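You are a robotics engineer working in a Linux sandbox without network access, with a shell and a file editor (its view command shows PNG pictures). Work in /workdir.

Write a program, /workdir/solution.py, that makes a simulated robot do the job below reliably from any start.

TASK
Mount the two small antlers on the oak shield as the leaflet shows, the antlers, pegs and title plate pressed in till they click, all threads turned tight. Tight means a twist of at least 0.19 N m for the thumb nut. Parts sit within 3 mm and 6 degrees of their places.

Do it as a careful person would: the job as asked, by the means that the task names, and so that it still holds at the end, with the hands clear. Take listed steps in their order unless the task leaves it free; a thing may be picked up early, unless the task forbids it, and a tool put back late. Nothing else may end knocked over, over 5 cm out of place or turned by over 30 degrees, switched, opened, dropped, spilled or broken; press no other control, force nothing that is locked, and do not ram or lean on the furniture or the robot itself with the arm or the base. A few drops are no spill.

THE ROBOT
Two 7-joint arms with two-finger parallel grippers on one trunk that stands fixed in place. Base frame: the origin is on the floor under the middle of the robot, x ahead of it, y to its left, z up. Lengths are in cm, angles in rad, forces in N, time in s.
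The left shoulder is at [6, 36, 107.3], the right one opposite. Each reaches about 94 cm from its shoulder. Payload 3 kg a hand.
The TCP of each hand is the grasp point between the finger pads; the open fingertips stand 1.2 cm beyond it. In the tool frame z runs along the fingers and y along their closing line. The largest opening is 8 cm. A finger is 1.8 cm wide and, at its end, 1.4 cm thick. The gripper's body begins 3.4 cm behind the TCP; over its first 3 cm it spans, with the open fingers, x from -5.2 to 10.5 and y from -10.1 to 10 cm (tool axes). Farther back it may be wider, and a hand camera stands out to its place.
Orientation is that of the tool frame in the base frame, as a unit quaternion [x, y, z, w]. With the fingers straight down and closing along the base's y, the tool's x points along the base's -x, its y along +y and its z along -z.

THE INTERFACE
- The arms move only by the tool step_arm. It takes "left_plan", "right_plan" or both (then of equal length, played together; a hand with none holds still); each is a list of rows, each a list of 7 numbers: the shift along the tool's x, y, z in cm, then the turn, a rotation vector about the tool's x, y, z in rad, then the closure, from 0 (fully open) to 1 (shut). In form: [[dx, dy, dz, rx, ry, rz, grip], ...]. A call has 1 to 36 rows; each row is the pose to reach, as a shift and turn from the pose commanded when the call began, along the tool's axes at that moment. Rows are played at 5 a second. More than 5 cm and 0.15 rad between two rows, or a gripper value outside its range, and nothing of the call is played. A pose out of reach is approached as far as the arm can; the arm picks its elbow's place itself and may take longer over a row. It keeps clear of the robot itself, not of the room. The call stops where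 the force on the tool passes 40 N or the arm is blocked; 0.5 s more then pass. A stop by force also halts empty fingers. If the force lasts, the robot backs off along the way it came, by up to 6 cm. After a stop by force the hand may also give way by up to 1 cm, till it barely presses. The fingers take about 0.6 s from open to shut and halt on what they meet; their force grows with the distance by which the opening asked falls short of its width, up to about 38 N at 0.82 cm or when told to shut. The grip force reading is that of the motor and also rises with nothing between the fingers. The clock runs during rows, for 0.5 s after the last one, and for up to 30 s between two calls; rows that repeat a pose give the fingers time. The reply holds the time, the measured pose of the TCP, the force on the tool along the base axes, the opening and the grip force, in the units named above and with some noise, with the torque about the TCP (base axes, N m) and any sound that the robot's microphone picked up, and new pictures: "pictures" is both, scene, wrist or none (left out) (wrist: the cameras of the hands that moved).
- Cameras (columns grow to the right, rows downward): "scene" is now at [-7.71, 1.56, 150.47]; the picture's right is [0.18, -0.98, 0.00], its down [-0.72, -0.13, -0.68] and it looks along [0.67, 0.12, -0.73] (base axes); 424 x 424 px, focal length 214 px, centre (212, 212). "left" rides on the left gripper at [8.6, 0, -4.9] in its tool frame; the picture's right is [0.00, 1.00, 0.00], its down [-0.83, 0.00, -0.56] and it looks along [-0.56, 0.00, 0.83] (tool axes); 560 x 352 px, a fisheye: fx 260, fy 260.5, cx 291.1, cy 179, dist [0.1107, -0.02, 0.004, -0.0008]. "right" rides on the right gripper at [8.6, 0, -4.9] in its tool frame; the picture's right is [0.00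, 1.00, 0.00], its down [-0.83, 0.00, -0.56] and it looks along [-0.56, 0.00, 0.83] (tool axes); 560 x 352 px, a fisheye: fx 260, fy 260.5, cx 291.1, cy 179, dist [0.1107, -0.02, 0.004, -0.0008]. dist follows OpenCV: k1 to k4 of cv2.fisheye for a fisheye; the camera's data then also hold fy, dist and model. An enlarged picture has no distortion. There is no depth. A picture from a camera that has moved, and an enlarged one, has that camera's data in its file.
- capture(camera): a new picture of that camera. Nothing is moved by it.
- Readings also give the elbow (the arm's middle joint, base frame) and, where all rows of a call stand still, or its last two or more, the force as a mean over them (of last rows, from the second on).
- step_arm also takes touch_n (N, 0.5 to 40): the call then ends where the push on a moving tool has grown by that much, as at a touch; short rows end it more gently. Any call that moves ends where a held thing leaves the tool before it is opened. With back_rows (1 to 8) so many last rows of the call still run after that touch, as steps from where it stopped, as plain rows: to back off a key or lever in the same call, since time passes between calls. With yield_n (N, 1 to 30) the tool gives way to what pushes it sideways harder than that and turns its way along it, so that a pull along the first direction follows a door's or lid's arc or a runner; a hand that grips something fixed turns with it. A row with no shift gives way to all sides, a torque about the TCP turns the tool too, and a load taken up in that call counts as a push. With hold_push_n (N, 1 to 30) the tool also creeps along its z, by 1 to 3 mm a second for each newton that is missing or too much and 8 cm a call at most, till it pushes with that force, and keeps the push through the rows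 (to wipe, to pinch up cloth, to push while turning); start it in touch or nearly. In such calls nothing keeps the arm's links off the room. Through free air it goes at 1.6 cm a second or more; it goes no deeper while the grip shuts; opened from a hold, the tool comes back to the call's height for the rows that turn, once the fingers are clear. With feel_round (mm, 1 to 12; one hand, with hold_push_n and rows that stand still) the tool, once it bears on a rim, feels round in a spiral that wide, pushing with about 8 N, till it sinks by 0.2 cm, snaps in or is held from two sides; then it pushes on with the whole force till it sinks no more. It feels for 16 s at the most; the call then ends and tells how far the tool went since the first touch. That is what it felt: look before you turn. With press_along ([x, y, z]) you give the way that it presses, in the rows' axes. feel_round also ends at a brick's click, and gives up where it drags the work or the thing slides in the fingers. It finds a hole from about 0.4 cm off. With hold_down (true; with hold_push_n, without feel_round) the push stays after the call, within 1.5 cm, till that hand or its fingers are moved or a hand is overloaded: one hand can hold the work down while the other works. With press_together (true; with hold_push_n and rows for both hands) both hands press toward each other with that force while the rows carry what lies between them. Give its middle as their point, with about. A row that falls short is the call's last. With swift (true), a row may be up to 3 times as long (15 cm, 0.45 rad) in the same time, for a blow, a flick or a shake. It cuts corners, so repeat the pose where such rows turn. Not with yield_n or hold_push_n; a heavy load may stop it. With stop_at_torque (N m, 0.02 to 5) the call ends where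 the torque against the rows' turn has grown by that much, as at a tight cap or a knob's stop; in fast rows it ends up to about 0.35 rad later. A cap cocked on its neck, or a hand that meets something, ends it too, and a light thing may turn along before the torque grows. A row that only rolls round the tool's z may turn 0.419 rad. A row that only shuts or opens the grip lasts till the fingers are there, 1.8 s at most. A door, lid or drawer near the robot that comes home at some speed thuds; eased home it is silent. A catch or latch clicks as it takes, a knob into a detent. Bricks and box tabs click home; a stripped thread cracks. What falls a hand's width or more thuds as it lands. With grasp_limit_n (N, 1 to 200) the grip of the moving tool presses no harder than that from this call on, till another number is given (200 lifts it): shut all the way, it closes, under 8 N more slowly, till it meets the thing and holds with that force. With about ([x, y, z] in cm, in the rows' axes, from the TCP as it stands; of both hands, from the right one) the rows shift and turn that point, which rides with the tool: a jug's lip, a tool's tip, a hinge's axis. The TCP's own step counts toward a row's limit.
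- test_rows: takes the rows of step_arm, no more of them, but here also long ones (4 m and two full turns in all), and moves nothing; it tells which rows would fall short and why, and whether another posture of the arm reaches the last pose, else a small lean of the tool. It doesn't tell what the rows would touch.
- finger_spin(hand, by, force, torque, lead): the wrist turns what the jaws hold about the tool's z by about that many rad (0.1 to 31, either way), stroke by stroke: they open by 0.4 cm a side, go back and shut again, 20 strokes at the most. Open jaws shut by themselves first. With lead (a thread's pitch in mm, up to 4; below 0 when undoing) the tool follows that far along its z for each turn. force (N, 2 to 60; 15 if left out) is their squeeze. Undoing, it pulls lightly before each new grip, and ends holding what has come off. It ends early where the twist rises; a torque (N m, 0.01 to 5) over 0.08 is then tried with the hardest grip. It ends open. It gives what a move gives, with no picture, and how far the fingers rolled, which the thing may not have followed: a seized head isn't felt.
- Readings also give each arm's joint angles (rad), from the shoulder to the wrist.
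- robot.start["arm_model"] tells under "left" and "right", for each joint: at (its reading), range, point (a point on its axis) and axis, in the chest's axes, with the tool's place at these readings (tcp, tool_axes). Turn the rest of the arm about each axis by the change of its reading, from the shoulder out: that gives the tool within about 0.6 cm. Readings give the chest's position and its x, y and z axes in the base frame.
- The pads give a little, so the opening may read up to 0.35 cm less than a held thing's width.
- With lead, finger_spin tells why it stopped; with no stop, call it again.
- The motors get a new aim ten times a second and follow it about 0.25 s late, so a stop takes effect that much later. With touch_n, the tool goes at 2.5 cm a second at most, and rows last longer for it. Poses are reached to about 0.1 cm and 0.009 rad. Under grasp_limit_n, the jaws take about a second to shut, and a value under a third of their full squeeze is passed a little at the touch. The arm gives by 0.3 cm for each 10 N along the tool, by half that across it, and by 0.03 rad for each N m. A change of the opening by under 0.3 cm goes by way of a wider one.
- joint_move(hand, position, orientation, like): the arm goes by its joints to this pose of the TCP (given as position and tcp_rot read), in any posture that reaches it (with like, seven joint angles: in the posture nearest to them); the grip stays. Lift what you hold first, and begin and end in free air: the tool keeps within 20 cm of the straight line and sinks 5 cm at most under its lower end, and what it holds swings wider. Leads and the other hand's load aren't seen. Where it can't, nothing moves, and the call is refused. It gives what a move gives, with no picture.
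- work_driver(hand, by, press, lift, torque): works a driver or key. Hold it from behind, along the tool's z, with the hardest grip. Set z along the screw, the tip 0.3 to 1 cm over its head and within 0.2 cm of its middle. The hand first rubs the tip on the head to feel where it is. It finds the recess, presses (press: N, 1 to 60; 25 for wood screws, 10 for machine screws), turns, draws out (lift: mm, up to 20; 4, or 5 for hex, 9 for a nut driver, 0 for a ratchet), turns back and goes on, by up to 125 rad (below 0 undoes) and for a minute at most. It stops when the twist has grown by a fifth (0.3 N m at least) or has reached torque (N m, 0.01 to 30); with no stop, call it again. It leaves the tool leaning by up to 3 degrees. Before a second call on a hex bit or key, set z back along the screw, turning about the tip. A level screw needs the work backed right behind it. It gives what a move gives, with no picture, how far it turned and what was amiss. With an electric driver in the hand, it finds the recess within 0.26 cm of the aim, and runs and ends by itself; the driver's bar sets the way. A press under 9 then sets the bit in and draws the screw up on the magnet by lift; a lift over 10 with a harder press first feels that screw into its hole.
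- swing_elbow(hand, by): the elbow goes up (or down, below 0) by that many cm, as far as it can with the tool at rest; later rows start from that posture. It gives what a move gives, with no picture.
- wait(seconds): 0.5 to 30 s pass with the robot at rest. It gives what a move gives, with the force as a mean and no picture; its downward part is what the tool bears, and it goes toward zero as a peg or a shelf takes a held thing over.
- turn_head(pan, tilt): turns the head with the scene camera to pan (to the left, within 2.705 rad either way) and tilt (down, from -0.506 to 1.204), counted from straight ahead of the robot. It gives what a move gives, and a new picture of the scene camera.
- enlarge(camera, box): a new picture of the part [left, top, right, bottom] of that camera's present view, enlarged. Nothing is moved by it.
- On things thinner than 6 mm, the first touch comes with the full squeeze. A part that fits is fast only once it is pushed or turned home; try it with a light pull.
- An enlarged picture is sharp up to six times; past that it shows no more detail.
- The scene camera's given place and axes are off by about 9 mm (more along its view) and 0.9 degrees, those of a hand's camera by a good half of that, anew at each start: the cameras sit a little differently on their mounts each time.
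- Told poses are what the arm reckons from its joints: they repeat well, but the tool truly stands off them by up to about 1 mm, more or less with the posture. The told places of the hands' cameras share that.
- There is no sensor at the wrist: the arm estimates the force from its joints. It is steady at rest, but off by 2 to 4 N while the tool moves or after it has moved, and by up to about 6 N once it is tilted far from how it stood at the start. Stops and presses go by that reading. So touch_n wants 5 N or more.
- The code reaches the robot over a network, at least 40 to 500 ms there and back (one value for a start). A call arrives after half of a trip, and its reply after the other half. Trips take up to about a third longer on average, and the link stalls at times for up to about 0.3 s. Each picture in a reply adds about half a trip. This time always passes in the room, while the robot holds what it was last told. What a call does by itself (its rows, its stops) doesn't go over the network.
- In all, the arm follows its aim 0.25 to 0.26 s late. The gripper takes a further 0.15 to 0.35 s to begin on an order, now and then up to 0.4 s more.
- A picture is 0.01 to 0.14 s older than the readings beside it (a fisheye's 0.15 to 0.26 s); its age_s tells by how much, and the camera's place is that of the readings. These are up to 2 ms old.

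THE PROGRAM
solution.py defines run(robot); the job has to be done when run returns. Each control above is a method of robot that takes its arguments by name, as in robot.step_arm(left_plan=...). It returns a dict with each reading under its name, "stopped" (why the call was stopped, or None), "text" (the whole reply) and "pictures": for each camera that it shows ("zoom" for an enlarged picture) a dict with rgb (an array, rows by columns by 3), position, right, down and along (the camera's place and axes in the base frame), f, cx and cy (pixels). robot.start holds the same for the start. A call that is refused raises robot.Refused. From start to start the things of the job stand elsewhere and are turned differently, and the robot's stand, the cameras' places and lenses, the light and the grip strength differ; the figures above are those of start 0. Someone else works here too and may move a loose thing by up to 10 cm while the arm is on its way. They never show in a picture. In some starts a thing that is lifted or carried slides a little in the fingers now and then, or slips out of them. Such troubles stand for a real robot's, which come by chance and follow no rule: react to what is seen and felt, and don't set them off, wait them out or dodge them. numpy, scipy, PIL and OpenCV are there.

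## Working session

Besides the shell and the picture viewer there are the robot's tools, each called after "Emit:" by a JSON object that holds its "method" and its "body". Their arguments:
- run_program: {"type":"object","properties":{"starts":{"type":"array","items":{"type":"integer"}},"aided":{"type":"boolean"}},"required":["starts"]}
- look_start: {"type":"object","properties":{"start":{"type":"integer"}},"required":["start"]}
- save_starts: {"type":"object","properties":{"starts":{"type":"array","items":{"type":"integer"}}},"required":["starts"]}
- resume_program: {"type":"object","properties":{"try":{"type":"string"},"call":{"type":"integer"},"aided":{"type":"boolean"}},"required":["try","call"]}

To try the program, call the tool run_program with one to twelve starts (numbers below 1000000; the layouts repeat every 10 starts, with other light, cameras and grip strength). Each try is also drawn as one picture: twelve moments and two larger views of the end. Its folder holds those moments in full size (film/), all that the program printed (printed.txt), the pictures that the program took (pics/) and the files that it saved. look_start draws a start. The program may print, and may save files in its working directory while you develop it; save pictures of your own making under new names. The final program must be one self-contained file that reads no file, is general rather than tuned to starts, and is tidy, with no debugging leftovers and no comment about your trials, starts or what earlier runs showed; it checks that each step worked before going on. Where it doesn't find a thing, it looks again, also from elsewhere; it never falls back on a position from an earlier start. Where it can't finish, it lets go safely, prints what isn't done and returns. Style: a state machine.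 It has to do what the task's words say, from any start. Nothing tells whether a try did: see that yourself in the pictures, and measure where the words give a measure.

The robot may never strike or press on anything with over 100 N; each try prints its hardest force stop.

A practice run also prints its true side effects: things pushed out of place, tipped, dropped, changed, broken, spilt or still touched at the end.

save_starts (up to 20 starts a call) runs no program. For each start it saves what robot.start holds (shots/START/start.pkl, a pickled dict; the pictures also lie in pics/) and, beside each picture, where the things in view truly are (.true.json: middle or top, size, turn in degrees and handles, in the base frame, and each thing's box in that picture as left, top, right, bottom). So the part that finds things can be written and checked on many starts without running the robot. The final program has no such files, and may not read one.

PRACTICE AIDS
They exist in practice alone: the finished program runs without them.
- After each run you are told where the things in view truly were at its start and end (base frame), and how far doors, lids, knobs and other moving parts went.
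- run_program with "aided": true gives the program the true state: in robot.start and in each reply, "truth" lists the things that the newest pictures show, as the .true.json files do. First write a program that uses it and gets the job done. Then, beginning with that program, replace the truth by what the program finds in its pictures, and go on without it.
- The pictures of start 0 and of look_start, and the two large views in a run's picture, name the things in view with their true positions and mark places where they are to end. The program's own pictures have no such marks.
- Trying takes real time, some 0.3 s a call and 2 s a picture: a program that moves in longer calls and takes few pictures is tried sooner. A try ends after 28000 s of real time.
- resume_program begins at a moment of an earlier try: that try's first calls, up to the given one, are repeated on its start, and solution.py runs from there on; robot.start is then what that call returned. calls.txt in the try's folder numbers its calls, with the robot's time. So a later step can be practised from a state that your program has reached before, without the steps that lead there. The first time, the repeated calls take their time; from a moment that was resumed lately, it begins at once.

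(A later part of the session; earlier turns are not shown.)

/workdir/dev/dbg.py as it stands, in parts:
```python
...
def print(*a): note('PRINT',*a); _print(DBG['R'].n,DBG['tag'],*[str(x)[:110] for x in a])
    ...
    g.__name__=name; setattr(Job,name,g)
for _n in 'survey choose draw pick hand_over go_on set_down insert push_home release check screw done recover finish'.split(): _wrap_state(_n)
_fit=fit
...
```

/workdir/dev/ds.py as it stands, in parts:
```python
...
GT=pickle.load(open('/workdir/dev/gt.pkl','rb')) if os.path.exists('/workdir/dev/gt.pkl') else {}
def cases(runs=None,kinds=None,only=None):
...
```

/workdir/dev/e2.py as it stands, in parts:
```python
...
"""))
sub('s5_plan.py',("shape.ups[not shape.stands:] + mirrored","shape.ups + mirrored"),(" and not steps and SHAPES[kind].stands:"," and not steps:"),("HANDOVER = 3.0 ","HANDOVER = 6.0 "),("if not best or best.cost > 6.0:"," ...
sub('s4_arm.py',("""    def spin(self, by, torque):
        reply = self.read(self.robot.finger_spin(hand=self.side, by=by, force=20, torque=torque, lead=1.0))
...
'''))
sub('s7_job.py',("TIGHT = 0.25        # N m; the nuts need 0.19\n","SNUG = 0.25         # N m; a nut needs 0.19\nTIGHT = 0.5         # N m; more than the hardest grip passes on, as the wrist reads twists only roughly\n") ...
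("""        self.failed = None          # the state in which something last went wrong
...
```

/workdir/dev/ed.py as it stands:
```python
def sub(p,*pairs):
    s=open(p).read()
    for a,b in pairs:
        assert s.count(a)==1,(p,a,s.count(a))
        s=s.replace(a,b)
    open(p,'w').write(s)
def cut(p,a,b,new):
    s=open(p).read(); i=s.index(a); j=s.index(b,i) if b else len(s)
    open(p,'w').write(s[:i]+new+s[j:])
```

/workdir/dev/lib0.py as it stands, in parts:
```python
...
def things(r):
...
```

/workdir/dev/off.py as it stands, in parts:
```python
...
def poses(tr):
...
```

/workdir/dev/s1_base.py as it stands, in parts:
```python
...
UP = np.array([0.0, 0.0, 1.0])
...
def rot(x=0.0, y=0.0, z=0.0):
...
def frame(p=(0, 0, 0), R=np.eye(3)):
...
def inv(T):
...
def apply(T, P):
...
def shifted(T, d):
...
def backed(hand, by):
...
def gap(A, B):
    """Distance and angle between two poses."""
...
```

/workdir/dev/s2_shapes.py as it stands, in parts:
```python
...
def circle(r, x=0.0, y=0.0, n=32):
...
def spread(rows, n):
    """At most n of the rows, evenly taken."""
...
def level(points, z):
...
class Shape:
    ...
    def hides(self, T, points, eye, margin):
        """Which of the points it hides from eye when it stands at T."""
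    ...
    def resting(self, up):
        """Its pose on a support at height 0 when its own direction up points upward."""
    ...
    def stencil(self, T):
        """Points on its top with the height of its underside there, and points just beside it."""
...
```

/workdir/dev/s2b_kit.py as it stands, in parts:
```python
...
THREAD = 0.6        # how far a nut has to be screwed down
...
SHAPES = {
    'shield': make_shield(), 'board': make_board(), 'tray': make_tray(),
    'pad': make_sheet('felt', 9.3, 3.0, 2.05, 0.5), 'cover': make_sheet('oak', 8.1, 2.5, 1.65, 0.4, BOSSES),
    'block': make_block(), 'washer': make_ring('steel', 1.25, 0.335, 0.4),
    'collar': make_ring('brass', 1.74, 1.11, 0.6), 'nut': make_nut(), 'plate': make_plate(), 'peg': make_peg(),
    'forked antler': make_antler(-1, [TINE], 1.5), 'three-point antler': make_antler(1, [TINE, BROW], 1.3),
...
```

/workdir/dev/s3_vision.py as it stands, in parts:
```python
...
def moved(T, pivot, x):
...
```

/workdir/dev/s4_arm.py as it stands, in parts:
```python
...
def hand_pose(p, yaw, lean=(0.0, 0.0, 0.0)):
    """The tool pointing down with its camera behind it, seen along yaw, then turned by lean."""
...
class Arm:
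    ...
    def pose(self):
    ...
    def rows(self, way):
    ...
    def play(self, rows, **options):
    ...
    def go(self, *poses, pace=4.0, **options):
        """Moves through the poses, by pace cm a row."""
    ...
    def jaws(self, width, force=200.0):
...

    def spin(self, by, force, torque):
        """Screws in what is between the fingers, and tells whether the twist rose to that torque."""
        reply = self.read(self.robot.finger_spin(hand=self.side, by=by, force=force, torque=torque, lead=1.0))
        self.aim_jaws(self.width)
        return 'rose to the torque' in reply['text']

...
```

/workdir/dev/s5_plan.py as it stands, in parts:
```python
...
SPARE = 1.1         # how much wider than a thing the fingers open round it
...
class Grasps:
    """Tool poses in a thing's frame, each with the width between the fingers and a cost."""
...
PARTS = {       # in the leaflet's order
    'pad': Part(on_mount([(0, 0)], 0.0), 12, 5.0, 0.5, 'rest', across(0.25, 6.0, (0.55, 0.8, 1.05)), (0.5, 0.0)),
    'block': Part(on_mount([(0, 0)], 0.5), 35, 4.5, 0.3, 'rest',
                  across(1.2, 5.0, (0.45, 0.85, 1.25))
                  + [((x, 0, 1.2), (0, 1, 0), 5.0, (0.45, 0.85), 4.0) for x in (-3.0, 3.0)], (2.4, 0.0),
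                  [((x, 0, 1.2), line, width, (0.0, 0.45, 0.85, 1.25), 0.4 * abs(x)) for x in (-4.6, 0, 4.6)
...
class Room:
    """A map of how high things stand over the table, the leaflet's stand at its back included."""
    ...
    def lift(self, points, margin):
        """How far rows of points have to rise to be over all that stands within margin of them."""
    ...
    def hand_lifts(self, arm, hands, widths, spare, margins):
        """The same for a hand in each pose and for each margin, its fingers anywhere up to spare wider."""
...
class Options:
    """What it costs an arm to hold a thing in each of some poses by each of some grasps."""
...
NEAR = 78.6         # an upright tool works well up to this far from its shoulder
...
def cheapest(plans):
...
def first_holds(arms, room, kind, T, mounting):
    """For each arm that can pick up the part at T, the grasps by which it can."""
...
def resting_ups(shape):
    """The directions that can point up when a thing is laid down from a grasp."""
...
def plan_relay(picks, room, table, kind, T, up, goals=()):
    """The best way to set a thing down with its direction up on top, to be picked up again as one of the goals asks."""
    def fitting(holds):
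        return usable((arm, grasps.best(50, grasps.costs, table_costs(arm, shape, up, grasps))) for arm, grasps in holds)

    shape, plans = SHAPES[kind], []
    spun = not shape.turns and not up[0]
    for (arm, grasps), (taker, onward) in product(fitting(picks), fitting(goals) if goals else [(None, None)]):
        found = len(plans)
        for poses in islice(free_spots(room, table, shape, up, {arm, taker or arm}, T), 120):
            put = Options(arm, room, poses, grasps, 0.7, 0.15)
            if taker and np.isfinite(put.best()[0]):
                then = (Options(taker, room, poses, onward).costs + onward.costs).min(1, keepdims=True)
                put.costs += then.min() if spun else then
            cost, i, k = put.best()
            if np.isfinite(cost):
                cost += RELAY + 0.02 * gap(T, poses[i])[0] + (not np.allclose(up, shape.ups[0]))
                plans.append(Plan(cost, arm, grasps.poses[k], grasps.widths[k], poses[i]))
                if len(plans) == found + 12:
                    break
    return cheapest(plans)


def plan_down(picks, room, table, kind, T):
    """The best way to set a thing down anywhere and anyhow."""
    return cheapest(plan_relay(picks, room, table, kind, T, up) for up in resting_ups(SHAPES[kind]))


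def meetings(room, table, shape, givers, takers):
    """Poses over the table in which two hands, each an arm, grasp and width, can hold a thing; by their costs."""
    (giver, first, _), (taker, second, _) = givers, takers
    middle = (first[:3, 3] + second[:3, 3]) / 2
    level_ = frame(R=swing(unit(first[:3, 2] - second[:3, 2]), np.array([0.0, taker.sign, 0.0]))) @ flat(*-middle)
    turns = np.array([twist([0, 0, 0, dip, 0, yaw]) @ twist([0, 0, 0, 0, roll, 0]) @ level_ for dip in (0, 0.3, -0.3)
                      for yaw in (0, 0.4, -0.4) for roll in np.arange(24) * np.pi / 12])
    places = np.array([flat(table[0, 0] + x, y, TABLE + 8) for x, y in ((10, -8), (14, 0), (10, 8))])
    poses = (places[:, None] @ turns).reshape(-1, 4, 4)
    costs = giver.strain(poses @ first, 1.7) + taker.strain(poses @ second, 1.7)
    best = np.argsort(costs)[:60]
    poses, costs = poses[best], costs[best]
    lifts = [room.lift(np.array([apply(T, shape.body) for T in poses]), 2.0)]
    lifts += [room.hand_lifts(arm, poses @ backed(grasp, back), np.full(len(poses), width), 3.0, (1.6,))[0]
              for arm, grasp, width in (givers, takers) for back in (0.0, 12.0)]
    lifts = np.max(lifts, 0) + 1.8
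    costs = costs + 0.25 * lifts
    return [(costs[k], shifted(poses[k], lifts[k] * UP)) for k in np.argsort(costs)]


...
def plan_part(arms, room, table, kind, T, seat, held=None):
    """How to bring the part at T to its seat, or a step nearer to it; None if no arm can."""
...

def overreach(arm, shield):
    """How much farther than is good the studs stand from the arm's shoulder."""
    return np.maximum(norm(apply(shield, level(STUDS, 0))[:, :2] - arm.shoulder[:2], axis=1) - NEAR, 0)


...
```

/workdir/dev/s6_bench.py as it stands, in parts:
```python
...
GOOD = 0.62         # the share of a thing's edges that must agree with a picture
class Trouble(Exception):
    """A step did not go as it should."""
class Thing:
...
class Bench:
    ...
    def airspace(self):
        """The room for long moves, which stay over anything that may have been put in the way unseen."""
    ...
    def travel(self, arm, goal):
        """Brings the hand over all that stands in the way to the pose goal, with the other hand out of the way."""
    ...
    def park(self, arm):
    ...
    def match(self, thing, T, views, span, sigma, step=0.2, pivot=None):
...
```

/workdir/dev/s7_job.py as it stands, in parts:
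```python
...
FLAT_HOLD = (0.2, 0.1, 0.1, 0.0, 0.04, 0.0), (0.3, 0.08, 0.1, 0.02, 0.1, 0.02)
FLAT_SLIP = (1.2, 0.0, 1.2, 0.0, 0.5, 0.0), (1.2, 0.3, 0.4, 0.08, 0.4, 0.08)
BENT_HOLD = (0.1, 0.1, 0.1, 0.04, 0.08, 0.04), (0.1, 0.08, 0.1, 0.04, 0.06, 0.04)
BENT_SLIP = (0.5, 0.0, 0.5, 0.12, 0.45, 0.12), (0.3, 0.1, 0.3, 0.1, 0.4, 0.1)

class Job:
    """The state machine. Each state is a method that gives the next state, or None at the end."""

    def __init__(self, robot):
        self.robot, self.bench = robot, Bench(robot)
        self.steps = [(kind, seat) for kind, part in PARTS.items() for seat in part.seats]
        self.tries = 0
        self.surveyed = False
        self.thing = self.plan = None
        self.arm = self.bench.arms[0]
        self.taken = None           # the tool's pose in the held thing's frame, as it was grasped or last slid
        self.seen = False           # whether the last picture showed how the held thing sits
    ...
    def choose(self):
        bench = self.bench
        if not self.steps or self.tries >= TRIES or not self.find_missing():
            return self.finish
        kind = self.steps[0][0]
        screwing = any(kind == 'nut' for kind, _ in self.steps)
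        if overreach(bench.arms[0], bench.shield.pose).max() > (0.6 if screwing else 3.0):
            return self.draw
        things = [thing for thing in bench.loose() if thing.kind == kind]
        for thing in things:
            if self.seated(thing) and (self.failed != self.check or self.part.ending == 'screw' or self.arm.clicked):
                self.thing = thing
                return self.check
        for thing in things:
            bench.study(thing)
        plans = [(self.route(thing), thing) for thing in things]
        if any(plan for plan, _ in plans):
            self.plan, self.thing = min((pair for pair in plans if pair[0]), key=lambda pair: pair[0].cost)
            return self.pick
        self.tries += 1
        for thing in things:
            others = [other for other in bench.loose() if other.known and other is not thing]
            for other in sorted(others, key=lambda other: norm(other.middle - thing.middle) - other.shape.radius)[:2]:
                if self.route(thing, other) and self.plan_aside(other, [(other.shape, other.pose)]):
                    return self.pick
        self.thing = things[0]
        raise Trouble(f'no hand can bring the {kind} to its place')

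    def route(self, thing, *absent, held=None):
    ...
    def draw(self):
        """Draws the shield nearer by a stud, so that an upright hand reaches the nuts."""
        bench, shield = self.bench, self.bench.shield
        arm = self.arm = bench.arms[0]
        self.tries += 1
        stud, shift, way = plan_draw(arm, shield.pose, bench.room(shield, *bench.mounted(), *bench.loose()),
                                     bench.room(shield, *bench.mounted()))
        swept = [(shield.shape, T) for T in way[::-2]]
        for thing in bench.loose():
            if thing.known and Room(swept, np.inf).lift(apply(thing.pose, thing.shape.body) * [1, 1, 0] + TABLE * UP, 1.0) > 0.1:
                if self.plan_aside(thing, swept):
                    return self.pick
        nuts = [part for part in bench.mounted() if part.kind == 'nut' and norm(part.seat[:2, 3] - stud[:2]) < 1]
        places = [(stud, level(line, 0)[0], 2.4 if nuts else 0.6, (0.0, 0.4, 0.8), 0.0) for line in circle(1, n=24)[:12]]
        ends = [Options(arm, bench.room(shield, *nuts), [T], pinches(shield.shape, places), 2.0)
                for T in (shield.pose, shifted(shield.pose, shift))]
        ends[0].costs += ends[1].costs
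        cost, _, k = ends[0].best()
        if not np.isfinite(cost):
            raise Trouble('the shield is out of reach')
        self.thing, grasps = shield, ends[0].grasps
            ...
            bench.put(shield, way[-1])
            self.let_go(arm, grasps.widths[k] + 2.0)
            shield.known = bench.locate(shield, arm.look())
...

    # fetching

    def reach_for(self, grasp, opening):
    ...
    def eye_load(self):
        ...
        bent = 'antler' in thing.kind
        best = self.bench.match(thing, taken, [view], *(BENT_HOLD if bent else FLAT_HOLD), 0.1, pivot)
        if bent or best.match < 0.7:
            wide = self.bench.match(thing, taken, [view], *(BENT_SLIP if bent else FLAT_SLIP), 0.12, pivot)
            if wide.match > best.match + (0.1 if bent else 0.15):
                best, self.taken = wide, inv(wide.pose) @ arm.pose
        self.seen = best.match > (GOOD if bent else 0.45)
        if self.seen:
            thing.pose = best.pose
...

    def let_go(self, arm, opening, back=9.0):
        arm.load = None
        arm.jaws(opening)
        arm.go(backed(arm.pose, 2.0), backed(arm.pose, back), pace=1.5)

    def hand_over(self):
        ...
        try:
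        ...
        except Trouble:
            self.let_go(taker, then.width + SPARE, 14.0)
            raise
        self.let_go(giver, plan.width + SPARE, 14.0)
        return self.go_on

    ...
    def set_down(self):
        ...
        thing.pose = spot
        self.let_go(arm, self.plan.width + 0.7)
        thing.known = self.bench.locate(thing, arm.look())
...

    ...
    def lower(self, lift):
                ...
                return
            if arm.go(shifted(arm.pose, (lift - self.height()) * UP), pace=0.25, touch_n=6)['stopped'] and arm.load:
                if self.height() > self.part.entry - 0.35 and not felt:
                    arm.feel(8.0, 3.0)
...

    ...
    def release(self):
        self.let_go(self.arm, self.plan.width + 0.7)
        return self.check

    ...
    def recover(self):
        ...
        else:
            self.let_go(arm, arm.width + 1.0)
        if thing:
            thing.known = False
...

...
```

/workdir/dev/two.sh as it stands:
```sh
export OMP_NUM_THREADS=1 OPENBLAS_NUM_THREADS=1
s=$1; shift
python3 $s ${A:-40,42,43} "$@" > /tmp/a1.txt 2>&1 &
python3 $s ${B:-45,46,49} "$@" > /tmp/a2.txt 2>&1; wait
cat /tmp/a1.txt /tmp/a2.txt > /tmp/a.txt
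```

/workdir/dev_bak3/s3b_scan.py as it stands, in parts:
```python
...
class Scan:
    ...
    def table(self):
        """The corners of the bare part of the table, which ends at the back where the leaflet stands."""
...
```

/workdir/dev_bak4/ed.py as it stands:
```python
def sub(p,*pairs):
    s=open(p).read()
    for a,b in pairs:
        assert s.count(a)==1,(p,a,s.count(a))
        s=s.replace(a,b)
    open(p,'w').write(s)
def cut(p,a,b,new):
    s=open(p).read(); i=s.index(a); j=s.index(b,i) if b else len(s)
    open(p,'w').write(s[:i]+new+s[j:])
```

```bash
cd /workdir/dev; python3 - <<'E'
from ed import *
cut('s5_plan.py','def plan_down(','def meetings(','''def plan_down(picks, room, table, kind, T):
    """The best way to set a thing down anywhere: as it can rest, or else so that it has little to fall."""
    shape = SHAPES[kind]
    ups = sorted((rot(z=2.4 * k) @ rot(y=np.arccos(1 - k / 40))[:, 2] for k in range(81)),
                 key=lambda up: apply(shape.resting(up), shape.body)[:, 2].mean())
    return (cheapest(plan_relay(picks, room, table, kind, T, up) for up in resting_ups(shape))
            or next(filter(None, (plan_relay(picks, room, table, kind, T, up) for up in ups)), None))


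''')
sub('s5_plan.py',("def overreach(",'''def plan_drag(arms, room, table, kind, T):
    """An arm, the pose in which its shut fingers press on a part at T, and the way to draw the part into the open."""
    shape, ways = SHAPES[kind], []
    body, own = spread(apply(T, shape.body), 300), Room([(shape, T)], np.inf)
    allowed = max(room.lift(body, 0.2), 0) + 0.1
    for step in level(circle(1.0, n=16), 0):
        for n in range(1, 7):
            xy = (body + n * step)[:, :2]
            if room.lift(body + n * step, 0.2) > allowed or (xy < table[0] + 1).any() or (xy[:, 1] > table[1, 1] - 1).any():
                break
            if n % 2 == 0:
                count = sum(len(grasps.costs) for _, grasps in first_holds(arms, room, kind, shifted(T, n * step), False))
                far = min(norm(body.mean(0) + n * step - arm.shoulder) for arm in arms)
                ways.append((0.1 * n + 0.2 * max(far - NEAR, 0) - np.log(1 + count), n * step))
    leans = [(0, 0, 0), *level(circle(0.35, n=6), 0), *level(circle(0.65, n=12), 0), *level(circle(0.9, n=12), 0)]
    tips = np.array([backed(hand_pose(top[:3], yaw, lean), 1.2) for top in spread(shape.stencil(T)[0], 12)
                     for yaw in np.arange(12) * np.pi / 6 for lean in leans])
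    lifts = own.hand_lifts(arms[0], tips, np.zeros(len(tips)), 0.0, (0.2,))[0]
    tips[:, 2, 3] += lifts
    aside = norm((tips[:, :3, 3] + 1.2 * tips[:, :3, 2] - body.mean(0))[:, :2], axis=1)
    tips = Grasps(tips, np.zeros(len(tips)), aside).best(len(tips), np.where(lifts < 1.0, 0.6 * aside + abs(lifts), np.inf))
    for _, shift in sorted(ways, key=lambda way: way[0]):
        costs = [Options(arm, room, [frame(t * shift) for t in (0, 0.25, 0.5, 1)], tips, 0.0).costs.max(0) + tips.costs
                 for arm in arms]
        if np.isfinite(costs).any():
            i, k = np.unravel_index(np.argmin(costs), np.shape(costs))
            return arms[i], tips.poses[k], shift
    raise Trouble(f'no hand can get at the {kind}')


def overreach('''),
("put = Options(arm, room, poses, grasps, 0.7, 0.15)","put = Options(arm, room, poses, grasps, SPARE, 0.15)"))
sub('s4_arm.py',("    def spin(self",'''    def stroke(self, force, shift):
        """Pushes straight down while the hand moves slowly by shift."""
        down = [float(v) for v in -self.pose[2, :3]]
        way = [self.pose] * 3 + [shifted(self.pose, t * shift) for t in np.linspace(0, 1, 2 + int(4 * norm(shift)))]
        return self.play(self.rows(way), hold_push_n=force, press_along=down)

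    def spin(self'''))
sub('s7_job.py',("""        self.thing = things[0]
        raise Trouble(f'no hand can bring the {kind} to its place')
""","""        self.thing = things[self.tries % len(things)]
        return self.drag
"""),
("    # fetching\n",'''    def drag(self):
        """Draws a part that no hand can take into the open, with the fingertips pressed lightly onto it."""
        bench, thing = self.bench, self.thing
        arm, hand, shift = plan_drag(bench.arms, bench.room(thing), bench.table, thing.kind, thing.pose)
        self.arm = arm
        arm.jaws(0.0)
        bench.travel(arm, shifted(hand, 1.0 * UP))
        arm.go(shifted(hand, -0.8 * UP), pace=0.15, touch_n=5)
        arm.stroke(4.0, shift)
        arm.go(shifted(arm.pose, 5.0 * UP))
        thing.pose, thing.known = shifted(thing.pose, shift), False
        return self.choose

    # fetching
'''),
("""        best = self.bench.match(thing, taken, [view], *(BENT_HOLD if bent else FLAT_HOLD), 0.1, pivot)
        if bent or best.match < 0.7:
            wide = self.bench.match(thing, taken, [view], *(BENT_SLIP if bent else FLAT_SLIP), 0.12, pivot)
            if wide.match > best.match + (0.1 if bent else 0.15):
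                best, self.taken = wide, inv(wide.pose) @ arm.pose
        self.seen = best.match > (GOOD if bent else 0.45)
""","""        hold, slip = (BENT_HOLD, BENT_SLIP) if bent else (FLAT_HOLD, FLAT_SLIP)
        best = self.bench.match(thing, taken, [view], *hold, 0.1, pivot)
        if best.match < (0.88 if bent else 0.7):
            fits = [(0.15, self.bench.match(thing, taken, [view], *slip, 0.12, pivot))]
            fits += [(0.03 + 0.1 * norm([x, z, 3 * turn]),
                      self.bench.match(thing, moved(taken, pivot, [x, 0, z, 0, turn, 0]), [view], *hold, 0.1, pivot))
                     for x, z, turn in SLIDES if bent]
            doubt, slid = max(fits, key=lambda entry: entry[1].match - entry[0])
            if slid.match - doubt > best.match:
                best, self.taken = slid, inv(slid.pose) @ arm.pose
        self.seen = best.match > (0.55 if bent else 0.45)
"""),
("\n\n\nclass Job:","\nSLIDES = list(product((0.0, -0.4, 0.4), (0.0, -0.4, 0.4), (0.0, -0.15, 0.15, -0.3, 0.3)))\n\n\nclass Job:"),
("""    def let_go(self, arm, opening, back=9.0):
        arm.load = None
        arm.jaws(opening)
""","""    def let_go(self, arm, back=9.0):
        \"\"\"Opens the fingers as far as there is room, so that nothing stays wedged between them, and backs off.\"\"\"
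        room, width = self.bench.room(self.thing), np.array([min(arm.width, 8.0)])
        free = [spare for spare in (1.1, 1.7) if room.hand_lifts(arm, arm.pose[None], width, spare, (0.2,)) <= 0]
        arm.load = None
        arm.jaws(arm.width + max(free, default=0.8))
"""),
("self.let_go(arm, grasps.widths[k] + 2.0)","self.let_go(arm)"),
("self.let_go(taker, then.width + SPARE, 14.0)","self.let_go(taker, 14.0)"),
("self.let_go(giver, plan.width + SPARE, 14.0)","self.let_go(giver, 14.0)"),
("self.let_go(arm, self.plan.width + 0.7)","self.let_go(arm)"),
("self.let_go(self.arm, self.plan.width + 0.7)","self.let_go(self.arm)"),
("""        else:
            self.let_go(arm, arm.width + 1.0)""","""        else:
            self.let_go(arm)"""),
("""touch_n=6)
        self.let_go(arm, arm.width + 1.0)""","""touch_n=6)
        self.let_go(arm)"""))
sub('dbg.py',("survey choose draw pick","survey choose draw drag pick"))
E
grep -n "let_go" s7_job.py; cat > t38.py <<'E'
from ds import *
for run,i,d,b,th,far,near in cases(sys.argv[1].split(',')):
    if (int(run[-2:]),i) not in [(43,3),(43,6),(45,5),(43,7),(43,9),(45,0),(49,0),(46,4),(46,7),(49,2),(49,5)]: continue
    T=GT[run,i]; kind=d['kind']; b.things=b.things[:len(d['snap']['things'])]
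    for k,part in PARTS.items():
        if k==kind: break
        if k in('pad','block'): continue
        for seat in part.seats:
            t=Thing(k); t.seat=shifted(seat,-THREAD*UP) if k=='nut' else seat; t.pose=b.shield.pose@t.seat; t.known=True
            if not t.shape.hides(t.pose,apply(T,th.shape.body),np.array([70,20,400.]),0.0).any(): b.things.append(t)
    seat=b.shield.pose@PARTS[kind].seats[0]; out=[]; held=None; t=time.time(); p0=T[:3,3]
    for step in range(6):
        p=plan_part(b.arms,b.room(th),b.table,kind,T,seat,held); held=None
        if not p:
            try: t1=time.time(); arm,h,sh=plan_drag(b.arms,b.room(th),b.table,kind,T)
            except Trouble: out.append('NONE <<<<'); break
            out.append(f"drag {arm.side[0]} lean {np.arccos(-h[2,2]):.2f} {sh[:2].round(1)} {time.time()-t1:.0f}s"); T=shifted(T,sh); continue
        out.append(f"{p.arm.side[0]}{'H' if p.then else 'S' if p.spot is None else 'R'}{p.cost:.0f}")
        if p.spot is None: break
        T=p.spot
        if p.then: held=(p.then.arm,Grasps([p.then.grasp],[p.then.width],[0]))
    print(run[-2:],i,kind[:4],p0.round(0),d['true']['tilt'],'%.0fs'%(time.time()-t),*out,flush=True)
E
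A=43,46 B=45,49 sh two.sh t38.py; cat /tmp/a.txt
```

```text
144:            self.let_go(arm)
254:    def let_go(self, arm, back=9.0):
286:            self.let_go(taker, 14.0)
288:        self.let_go(giver, 14.0)
312:        self.let_go(arm)
401:        self.let_go(self.arm)
509:            self.let_go(arm)
518:        self.let_go(arm)
43 3 nut [66. 13. 74.] 0 8s drag l lean 0.35 [6. 0.] 6s lS1
43 6 coll [73. 17. 75.] 48 4s drag l lean 0.00 [-4.2 -4.2] 3s lS3
43 7 plat [98. 32. 74.] 49 1s NONE <<<<
43 9 peg [70. 16. 75.] 86 9s drag l lean 0.00 [-6.  0.] 5s lS5
46 4 nut [92. 13. 76.] 180 7s drag l lean 0.65 [-3.7 -1.5] 1s drag l lean 0.65 [-4.2 -4.2] 1s lR16 rH9 lS0
46 7 plat [73. -9. 76.] 180 2s drag r lean 0.00 [2.3 5.5] 2s rH9 lS0
45 0 cove [75. 26. 76.] 7 1s drag l lean 0.00 [0. 6.] 1s lS0
45 5 coll [76.  6. 76.] 59 5s drag l lean 0.00 [-5.5 -2.3] 3s lH18 rH9 lS0
49 0 cove [71. 29. 78.] 38 8s drag l lean 0.35 [-0.8  1.8] 1s drag l lean 0.35 [0.8 1.8] 1s drag l lean 0.35 [0.8 1.8] 1s drag l lean 0.35 [0.8 1.8] 1s drag l lean 0.35 [-1.8 -0.8] 1s drag l lean 0.35 [2. 0.] 1s
49 2 wash [67. 11. 74.] 0 11s drag r lean 0.00 [-1.4  1.4] 10s lS1
49 5 coll [71. 12. 77.] 18 7s drag l lean 0.35 [-0.8 -1.8] 6s lS1
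```

```bash
cd /workdir/dev; python3 - <<'E'
from ed import *
sub('s7_job.py',("for spare in (1.1, 1.7) if","for spare in (SPARE, 1.4) if"))
E
cat > x8.py <<'E'
# injected drops (debug only)
_carry=Job.carry
def carry(self,goal):
    arm,bench,thing,rng=self.arm,self.bench,self.thing,DBG['rng']; goal_=goal@arm.grasp; key=len(self.steps)
    if gap(arm.pose,goal_)[0]<8 or key in DBG['did']: return _carry(self,goal)
    DBG['did'].add(key)
    if rng.random()>DBG['p'].get(thing.kind,0.25): return _carry(self,goal)
    for o in bench.arms:
        if o is not arm: bench.park(o)
    way=np.array([arm.pose]+arm.way([goal_],2.0)); h=(way[:,2,3]+bench.lifts(arm,bench.airspace(),way)).max()
    way=arm.way([shifted(T,max(h-T[2,3],0)*UP) for T in (arm.pose,goal_)],3.0)
    k=min(len(way),int(rng.integers(6,15))); way=way[:k]
    rows=arm.rows(way)
    for r in rows[-3:]: r[6]=float(np.clip(1-(arm.width+0.8)/8,0,1))
    arm.play(rows); arm.load=None
    raise Trouble(f'INJECTED drop {k} at {thing.pose[:3,3].round(0)}')
Job.carry=carry
_run=run
def run(robot):
    seed=int(robot.start['pictures']['left']['rgb'].sum())%10007; DBG['rng']=np.random.default_rng(seed); DBG['did']=set()
    DBG['p']={'pad':.5,'block':.6,'forked antler':.7,'three-point antler':.5,'cover':.4,'plate':.4}
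    _run(robot)
E
cd ..; python3 dev/mk.py extra x8.py
```

```text
(no output)
```

Emit:
{"method": "run_program", "body": {"starts": [50,51,52,53], "aided": true}}

```text
start 50: the program ran to its end; ended at 1697 s after 578 calls; force stops 0; side effects: none; picture: runs/032_start50/film.png
truly, at the start (base frame, cm): oak shield middle [70.1, 26.6, 77.5], turned 88.0 degrees; backing pad middle [61.8, 58.7, 75.8], turned -95.0 degrees; walnut block middle [78.9, 53.0, 75.7], turned -88.0 degrees; leather cover middle [70.7, 57.9, 75.8], turned -95.0 degrees; thick washer middle [64.1, 8.4, 76.5], turned -179.0 degrees; thick washer middle [64.2, 2.6, 76.5], turned -179.0 degrees; brass collar middle [64.3, -4.1, 76.6], turned -179.0 degrees; brass collar middle [64.4, -10.9, 76.6], turned -179.0 degrees; thumb nut middle [86.4, 33.6, 74.8], turned 99.0 degrees; thumb nut middle [89.4, 14.2, 74.8], turned -11.0 degrees; forked antler middle [91.3, 53.3, 74.9], turned -172.0 degrees; three-point antler middle [87.3, -5.3, 74.8], turned -8.0 degrees; title plate middle [58.5, -7.2, 74.8], turned -83.0 degrees; hanging peg middle [79.0, 8.7, 76.9], turned -63.0 degrees; hanging peg middle [56.9, 9.5, 76.9], turned -14.0 degrees; hanging peg middle [76.8, -10.3, 76.9], turned -6.0 degrees
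truly, at the end (base frame, cm): oak shield middle [69.3, 26.5, 77.5], turned 88.0 degrees; backing pad middle [63.8, 26.6, 76.2], turned -92.0 degrees; walnut block middle [63.8, 26.6, 78.2], turned 88.0 degrees; leather cover middle [63.8, 26.7, 79.1], turned -92.0 degrees; thick washer middle [64.0, 32.7, 79.5], turned 178.0 degrees; thick washer middle [63.6, 20.5, 79.5], turned -170.0 degrees; brass collar middle [63.7, 24.4, 79.6], turned -166.0 degrees; brass collar middle [63.8, 28.9, 79.6], turned -160.0 degrees; thumb nut middle [63.6, 20.4, 80.5], turned 1.0 degrees; thumb nut middle [64.0, 32.8, 80.5], turned -35.0 degrees; forked antler middle [98.6, 58.5, 77.0], turned 68.0 degrees; three-point antler middle [87.3, -5.3, 74.8], turned -8.0 degrees; title plate middle [70.1, 26.4, 75.7], turned 88.0 degrees; hanging peg middle [74.0, 32.5, 77.6], turned -48.0 degrees; hanging peg middle [73.6, 20.1, 77.7], turned 1.0 degrees; hanging peg middle [77.3, 26.2, 77.6], turned -81.0 degrees
52 pad.insert insert: stopped in row 10 (left hand): the held thing left the tool; the commanded pose is now the measured on
124 cover.insert insert: INJECTED drop 6 at [69. 52. 83.]
150 cover.insert insert: stopped in row 13 (left hand): the held thing left the tool; the commanded pose is now the measured on
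274 nut.insert insert: stopped in row 14 (left hand): the held thing left the tool; the commanded pose is now the measured on
355 collar.insert insert: INJECTED drop 11 at [64.  9. 83.]
482 forked.insert insert: INJECTED drop 6 at [84. 56. 85.]
506 forked.choose choose: row 1 steps farther than a row can; nothing moved
509 forked.choose choose: row 1 steps farther than a row can; nothing moved
512 forked.choose choose: row 1 steps farther than a row can; nothing moved
515 forked.choose choose: row 1 steps farther than a row can; nothing moved
518 forked.choose choose: row 1 steps farther than a row can; nothing moved
521 forked.choose choose: row 1 steps farther than a row can; nothing moved
524 forked.choose choose: row 1 steps farther than a row can; nothing moved
527 forked.choose choose: row 1 steps farther than a row can; nothing moved
530 forked.choose choose: row 1 steps farther than a row can; nothing moved
533 forked.choose choose: row 1 steps farther than a row can; nothing moved
536 forked.choose choose: row 1 steps farther than a row can; nothing moved
539 forked.choose choose: row 1 steps farther than a row can; nothing moved
542 forked.choose choose: row 1 steps farther than a row can; nothing moved
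545 forked.choose choose: row 1 steps farther than a row can; nothing moved
548 forked.choose choose: row 1 steps farther than a row can; nothing moved
551 forked.choose choose: row 1 steps farther than a row can; nothing moved
554 forked.choose choose: row 1 steps farther than a row can; nothing moved
557 forked.choose choose: row 1 steps farther than a row can; nothing moved
557 forked.finish not mounted: forked antler, three-point antler
real 1804 pics 171

start 51: the program ran to its end; ended at 1809 s after 779 calls; force stops 0; side effects: mount block on the floor; picture: runs/032_start51/film.png
truly, at the start (base frame, cm): oak shield middle [81.3, 17.2, 77.5], turned -87.0 degrees; backing pad middle [61.1, 41.3, 75.8], turned -87.0 degrees; walnut block middle [78.4, 42.3, 75.7], turned -86.0 degrees; leather cover middle [70.0, 41.7, 75.8], turned -87.0 degrees; thick washer middle [63.1, -2.5, 76.5], turned 180.0 degrees; thick washer middle [63.1, -8.3, 76.5], turned 180.0 degrees; brass collar middle [63.1, -15.0, 76.6], turned 180.0 degrees; brass collar middle [63.1, -21.8, 76.6], turned 180.0 degrees; thumb nut middle [64.0, 24.1, 74.8], turned 166.0 degrees; thumb nut middle [82.3, -2.3, 74.8], turned 9.0 degrees; forked antler middle [91.3, 43.3, 74.9], turned -172.0 degrees; three-point antler middle [87.3, -15.3, 74.8], turned -8.0 degrees; title plate middle [74.4, -21.2, 75.0], turned 26.0 degrees; hanging peg middle [58.1, 1.2, 76.9], turned -157.0 degrees; hanging peg middle [69.6, -27.2, 76.9], turned -122.0 degrees; hanging peg middle [74.4, -1.8, 76.9], turned 162.0 degrees
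truly, at the end (base frame, cm): oak shield middle [67.4, 23.6, 78.3], turned -98.0 degrees; backing pad middle [72.8, 22.8, 76.6], turned 82.0 degrees; walnut block middle [42.4, 35.8, 1.7], turned 0.0 degrees; leather cover middle [69.4, 29.1, 77.2], turned 61.0 degrees; thick washer middle [63.1, -2.5, 76.5], turned 180.0 degrees; thick washer middle [63.1, -8.3, 76.5], turned 180.0 degrees; brass collar middle [63.1, -15.0, 76.6], turned 180.0 degrees; brass collar middle [63.1, -21.8, 76.6], turned 180.0 degrees; thumb nut middle [82.3, -2.3, 74.8], turned 9.0 degrees; forked antler middle [91.3, 43.3, 74.9], turned -172.0 degrees; three-point antler middle [87.3, -15.3, 74.8], turned -8.0 degrees; title plate middle [74.4, -21.2, 75.0], turned 26.0 degrees; hanging peg middle [58.1, 1.2, 76.9], turned -157.0 degrees; hanging peg middle [69.6, -27.2, 76.9], turned -122.0 degrees; hanging peg middle [74.4, -1.8, 76.9], turned 162.0 degrees; ribbed rest middle [65.6, 41.7, 74.8], turned -87.0 degrees
78 pad.insert insert: INJECTED drop 10 at [72. 29. 83.]
131 block.insert insert: INJECTED drop 7 at [79. 34. 83.]
278 block.check check: the block is not in its place
579 block.insert insert: the block cannot be brought over its place
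693 block.insert insert: it found no way there; nothing moved
695 block.recover recover: it found no way there; nothing moved
697 block.recover recover: it found no way there; nothing moved
699 block.recover recover: it found no way there; nothing moved
701 block.recover recover: it found no way there; nothing moved
703 block.recover recover: it found no way there; nothing moved
705 block.recover recover: it found no way there; nothing moved
707 block.recover recover: it found no way there; nothing moved
709 block.recover recover: it found no way there; nothing moved
711 block.recover recover: it found no way there; nothing moved
713 block.recover recover: it found no way there; nothing moved
735 block.recover recover: it found no way there; nothing moved
737 block.recover recover: it found no way there; nothing moved
759 block.recover recover: it found no way there; nothing moved
759 block.finish not mounted: block, cover, washer, washer, nut, nut, collar, collar, plate, peg, peg, peg, forked antler, thre
real 2225 pics 233

start 52: the program ran to its end; ended at 3395 s after 1232 calls; force stops 0; side effects: none; picture: runs/032_start52/film.png
truly, at the start (base frame, cm): oak shield middle [71.6, 24.2, 77.5], turned -85.0 degrees; backing pad middle [62.4, 57.0, 75.8], turned -94.0 degrees; walnut block middle [79.4, 61.0, 75.7], turned 90.0 degrees; leather cover middle [71.4, 56.5, 75.8], turned -94.0 degrees; thick washer middle [62.7, 5.4, 76.5], turned -179.0 degrees; thick washer middle [62.7, -0.4, 76.5], turned -179.0 degrees; brass collar middle [62.8, -7.1, 76.6], turned -179.0 degrees; brass collar middle [62.9, -13.9, 76.6], turned -179.0 degrees; thumb nut middle [54.8, 28.0, 74.8], turned -35.0 degrees; thumb nut middle [56.3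, 6.1, 74.8], turned -26.0 degrees; forked antler middle [91.3, 53.3, 74.9], turned -172.0 degrees; three-point antler middle [87.3, -5.3, 74.8], turned -8.0 degrees; title plate middle [74.0, -12.3, 74.8], turned 111.0 degrees; hanging peg middle [56.3, -2.8, 76.9], turned -50.0 degrees; hanging peg middle [90.2, 9.6, 76.9], turned 150.0 degrees; hanging peg middle [74.7, 3.2, 76.9], turned 133.0 degrees
truly, at the end (base frame, cm): oak shield middle [71.1, 24.4, 77.5], turned -85.0 degrees; backing pad middle [76.6, 25.0, 76.2], turned -85.0 degrees; walnut block middle [76.6, 24.8, 78.2], turned -85.0 degrees; leather cover middle [76.6, 24.8, 79.1], turned -85.0 degrees; thick washer middle [76.0, 31.1, 79.5], turned -156.0 degrees; thick washer middle [77.1, 18.7, 79.5], turned -158.0 degrees; brass collar middle [76.4, 27.1, 79.6], turned -150.0 degrees; brass collar middle [76.8, 22.7, 79.6], turned 162.0 degrees; thumb nut middle [76.1, 31.1, 80.5], turned -44.0 degrees; thumb nut middle [77.1, 18.7, 80.5], turned -22.0 degrees; forked antler middle [82.2, 31.0, 83.3], turned -83.0 degrees; three-point antler middle [83.3, 19.8, 83.3], turned -86.0 degrees; title plate middle [70.3, 24.4, 75.7], turned -85.0 degrees; hanging peg middle [67.2, 17.8, 77.6], turned -34.0 degrees; hanging peg middle [63.2, 23.7, 77.6], turned -164.0 degrees; hanging peg middle [66.2, 30.2, 77.7], turned 165.0 degrees
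51 pad.insert insert: INJECTED drop 14 at [75. 30. 83.]
270 collar.insert insert: INJECTED drop 7 at [66. -6. 83.]
312 collar.insert insert: INJECTED drop 10 at [70.  4. 83.]
355 plate.set_down set_down: INJECTED drop 6 at [71. -7. 81.]
510 forked.insert insert: INJECTED drop 8 at [84. 53. 85.]
554 forked.hand_over hand_over: the other hand cannot get at the forked antler
561 forked.hand_over hand_over: the other hand cannot get at the forked antler
594 forked.hand_over hand_over: the other hand cannot get at the forked antler
635 forked.hand_over hand_over: the other hand cannot get at the forked antler
663 forked.hand_over hand_over: the other hand cannot get at the forked antler
846 three-.insert insert: as it is held, the three-point antler does not go to its place
848 three-.set_down set_down: stopped in row 3 (left hand): the held thing left the tool; the commanded pose is now the measured o
885 three-.insert insert: the three-point antler is not in the hand as it was
886 three-.set_down set_down: stopped in row 12 (left hand): the held thing left the tool; the commanded pose is now the measured 
973 three-.set_down set_down: stopped in row 7 (left hand): the held thing left the tool; the commanded pose is now the measured o
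1158 three-.go_on go_on: as it is held, the three-point antler gets no nearer to its place
1231 end.finish all parts are mounted
real 3851 pics 364

start 53: the program ran to its end; ended at 1806 s after 662 calls; force stops 2, the hardest at 40 N; side effects: mount peg on the floor; picture: runs/032_start53/film.png
truly, at the start (base frame, cm): oak shield middle [71.6, 29.3, 77.5], turned -92.0 degrees; backing pad middle [60.1, 55.2, 75.8], turned -81.0 degrees; walnut block middle [78.2, 61.0, 75.7], turned 86.0 degrees; leather cover middle [69.0, 56.6, 75.8], turned -81.0 degrees; thick washer middle [63.2, 7.9, 76.5], turned 177.0 degrees; thick washer middle [63.0, 2.1, 76.5], turned 177.0 degrees; brass collar middle [62.7, -4.6, 76.6], turned 177.0 degrees; brass collar middle [62.3, -11.3, 76.6], turned 177.0 degrees; thumb nut middle [75.9, -5.6, 74.8], turned -81.0 degrees; thumb nut middle [56.0, -7.3, 74.8], turned 151.0 degrees; forked antler middle [91.3, 53.3, 74.9], turned -172.0 degrees; three-point antler middle [87.3, -5.3, 74.8], turned -8.0 degrees; title plate middle [90.2, 13.7, 74.8], turned -47.0 degrees; hanging peg middle [62.9, 13.7, 76.9], turned -108.0 degrees; hanging peg middle [55.4, 23.3, 76.9], turned 119.0 degrees; hanging peg middle [76.4, 13.9, 76.9], turned 106.0 degrees
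truly, at the end (base frame, cm): oak shield middle [71.1, 29.1, 77.5], turned -92.0 degrees; backing pad middle [76.5, 28.9, 76.2], turned -92.0 degrees; walnut block middle [76.6, 28.9, 78.2], turned -92.0 degrees; leather cover middle [76.6, 28.9, 79.1], turned -92.0 degrees; thick washer middle [76.4, 22.8, 79.5], turned -171.0 degrees; thick washer middle [76.8, 35.2, 79.5], turned -158.0 degrees; brass collar middle [76.4, 26.8, 79.6], turned -167.0 degrees; brass collar middle [76.6, 31.2, 79.6], turned -153.0 degrees; thumb nut middle [76.4, 22.7, 80.5], turned -118.0 degrees; thumb nut middle [76.9, 35.1, 80.5], turned 101.0 degrees; forked antler middle [91.3, 53.3, 74.9], turned -172.0 degrees; three-point antler middle [87.3, -5.3, 74.8], turned -8.0 degrees; title plate middle [70.3, 29.2, 75.7], turned -92.0 degrees; hanging peg middle [66.5, 23.1, 77.7], turned -106.0 degrees; hanging peg middle [66.9, 35.5, 77.6], turned 133.0 degrees; hanging peg middle [61.0, 35.9, 1.1], turned 73.0 degrees
51 pad.insert insert: INJECTED drop 11 at [71. 39. 82.]
124 cover.insert insert: INJECTED drop 9 at [73. 43. 83.]
238 nut.insert insert: INJECTED drop 9 at [76.  9. 83.]
340 plate.set_down set_down: INJECTED drop 10 at [89. 20. 83.]
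520 peg.insert insert: INJECTED drop 7 at [71. 15. 82.]
609 peg.insert insert: it found no way there; nothing moved
612 peg.insert insert: it found no way there; nothing moved
614 peg.set_down set_down: it found no way there; nothing moved
616 peg.set_down set_down: it found no way there; nothing moved
618 peg.set_down set_down: it found no way there; nothing moved
620 peg.set_down set_down: it found no way there; nothing moved
622 peg.set_down set_down: it found no way there; nothing moved
624 peg.set_down set_down: it found no way there; nothing moved
626 peg.set_down set_down: it found no way there; nothing moved
628 peg.set_down set_down: it found no way there; nothing moved
630 peg.set_down set_down: it found no way there; nothing moved
632 peg.set_down set_down: it found no way there; nothing moved
634 peg.set_down set_down: it found no way there; nothing moved
636 peg.set_down set_down: it found no way there; nothing moved
638 peg.set_down set_down: it found no way there; nothing moved
640 peg.set_down set_down: it found no way there; nothing moved
640 peg.finish not mounted: peg, forked antler, three-point antler
real 1945 pics 206
```

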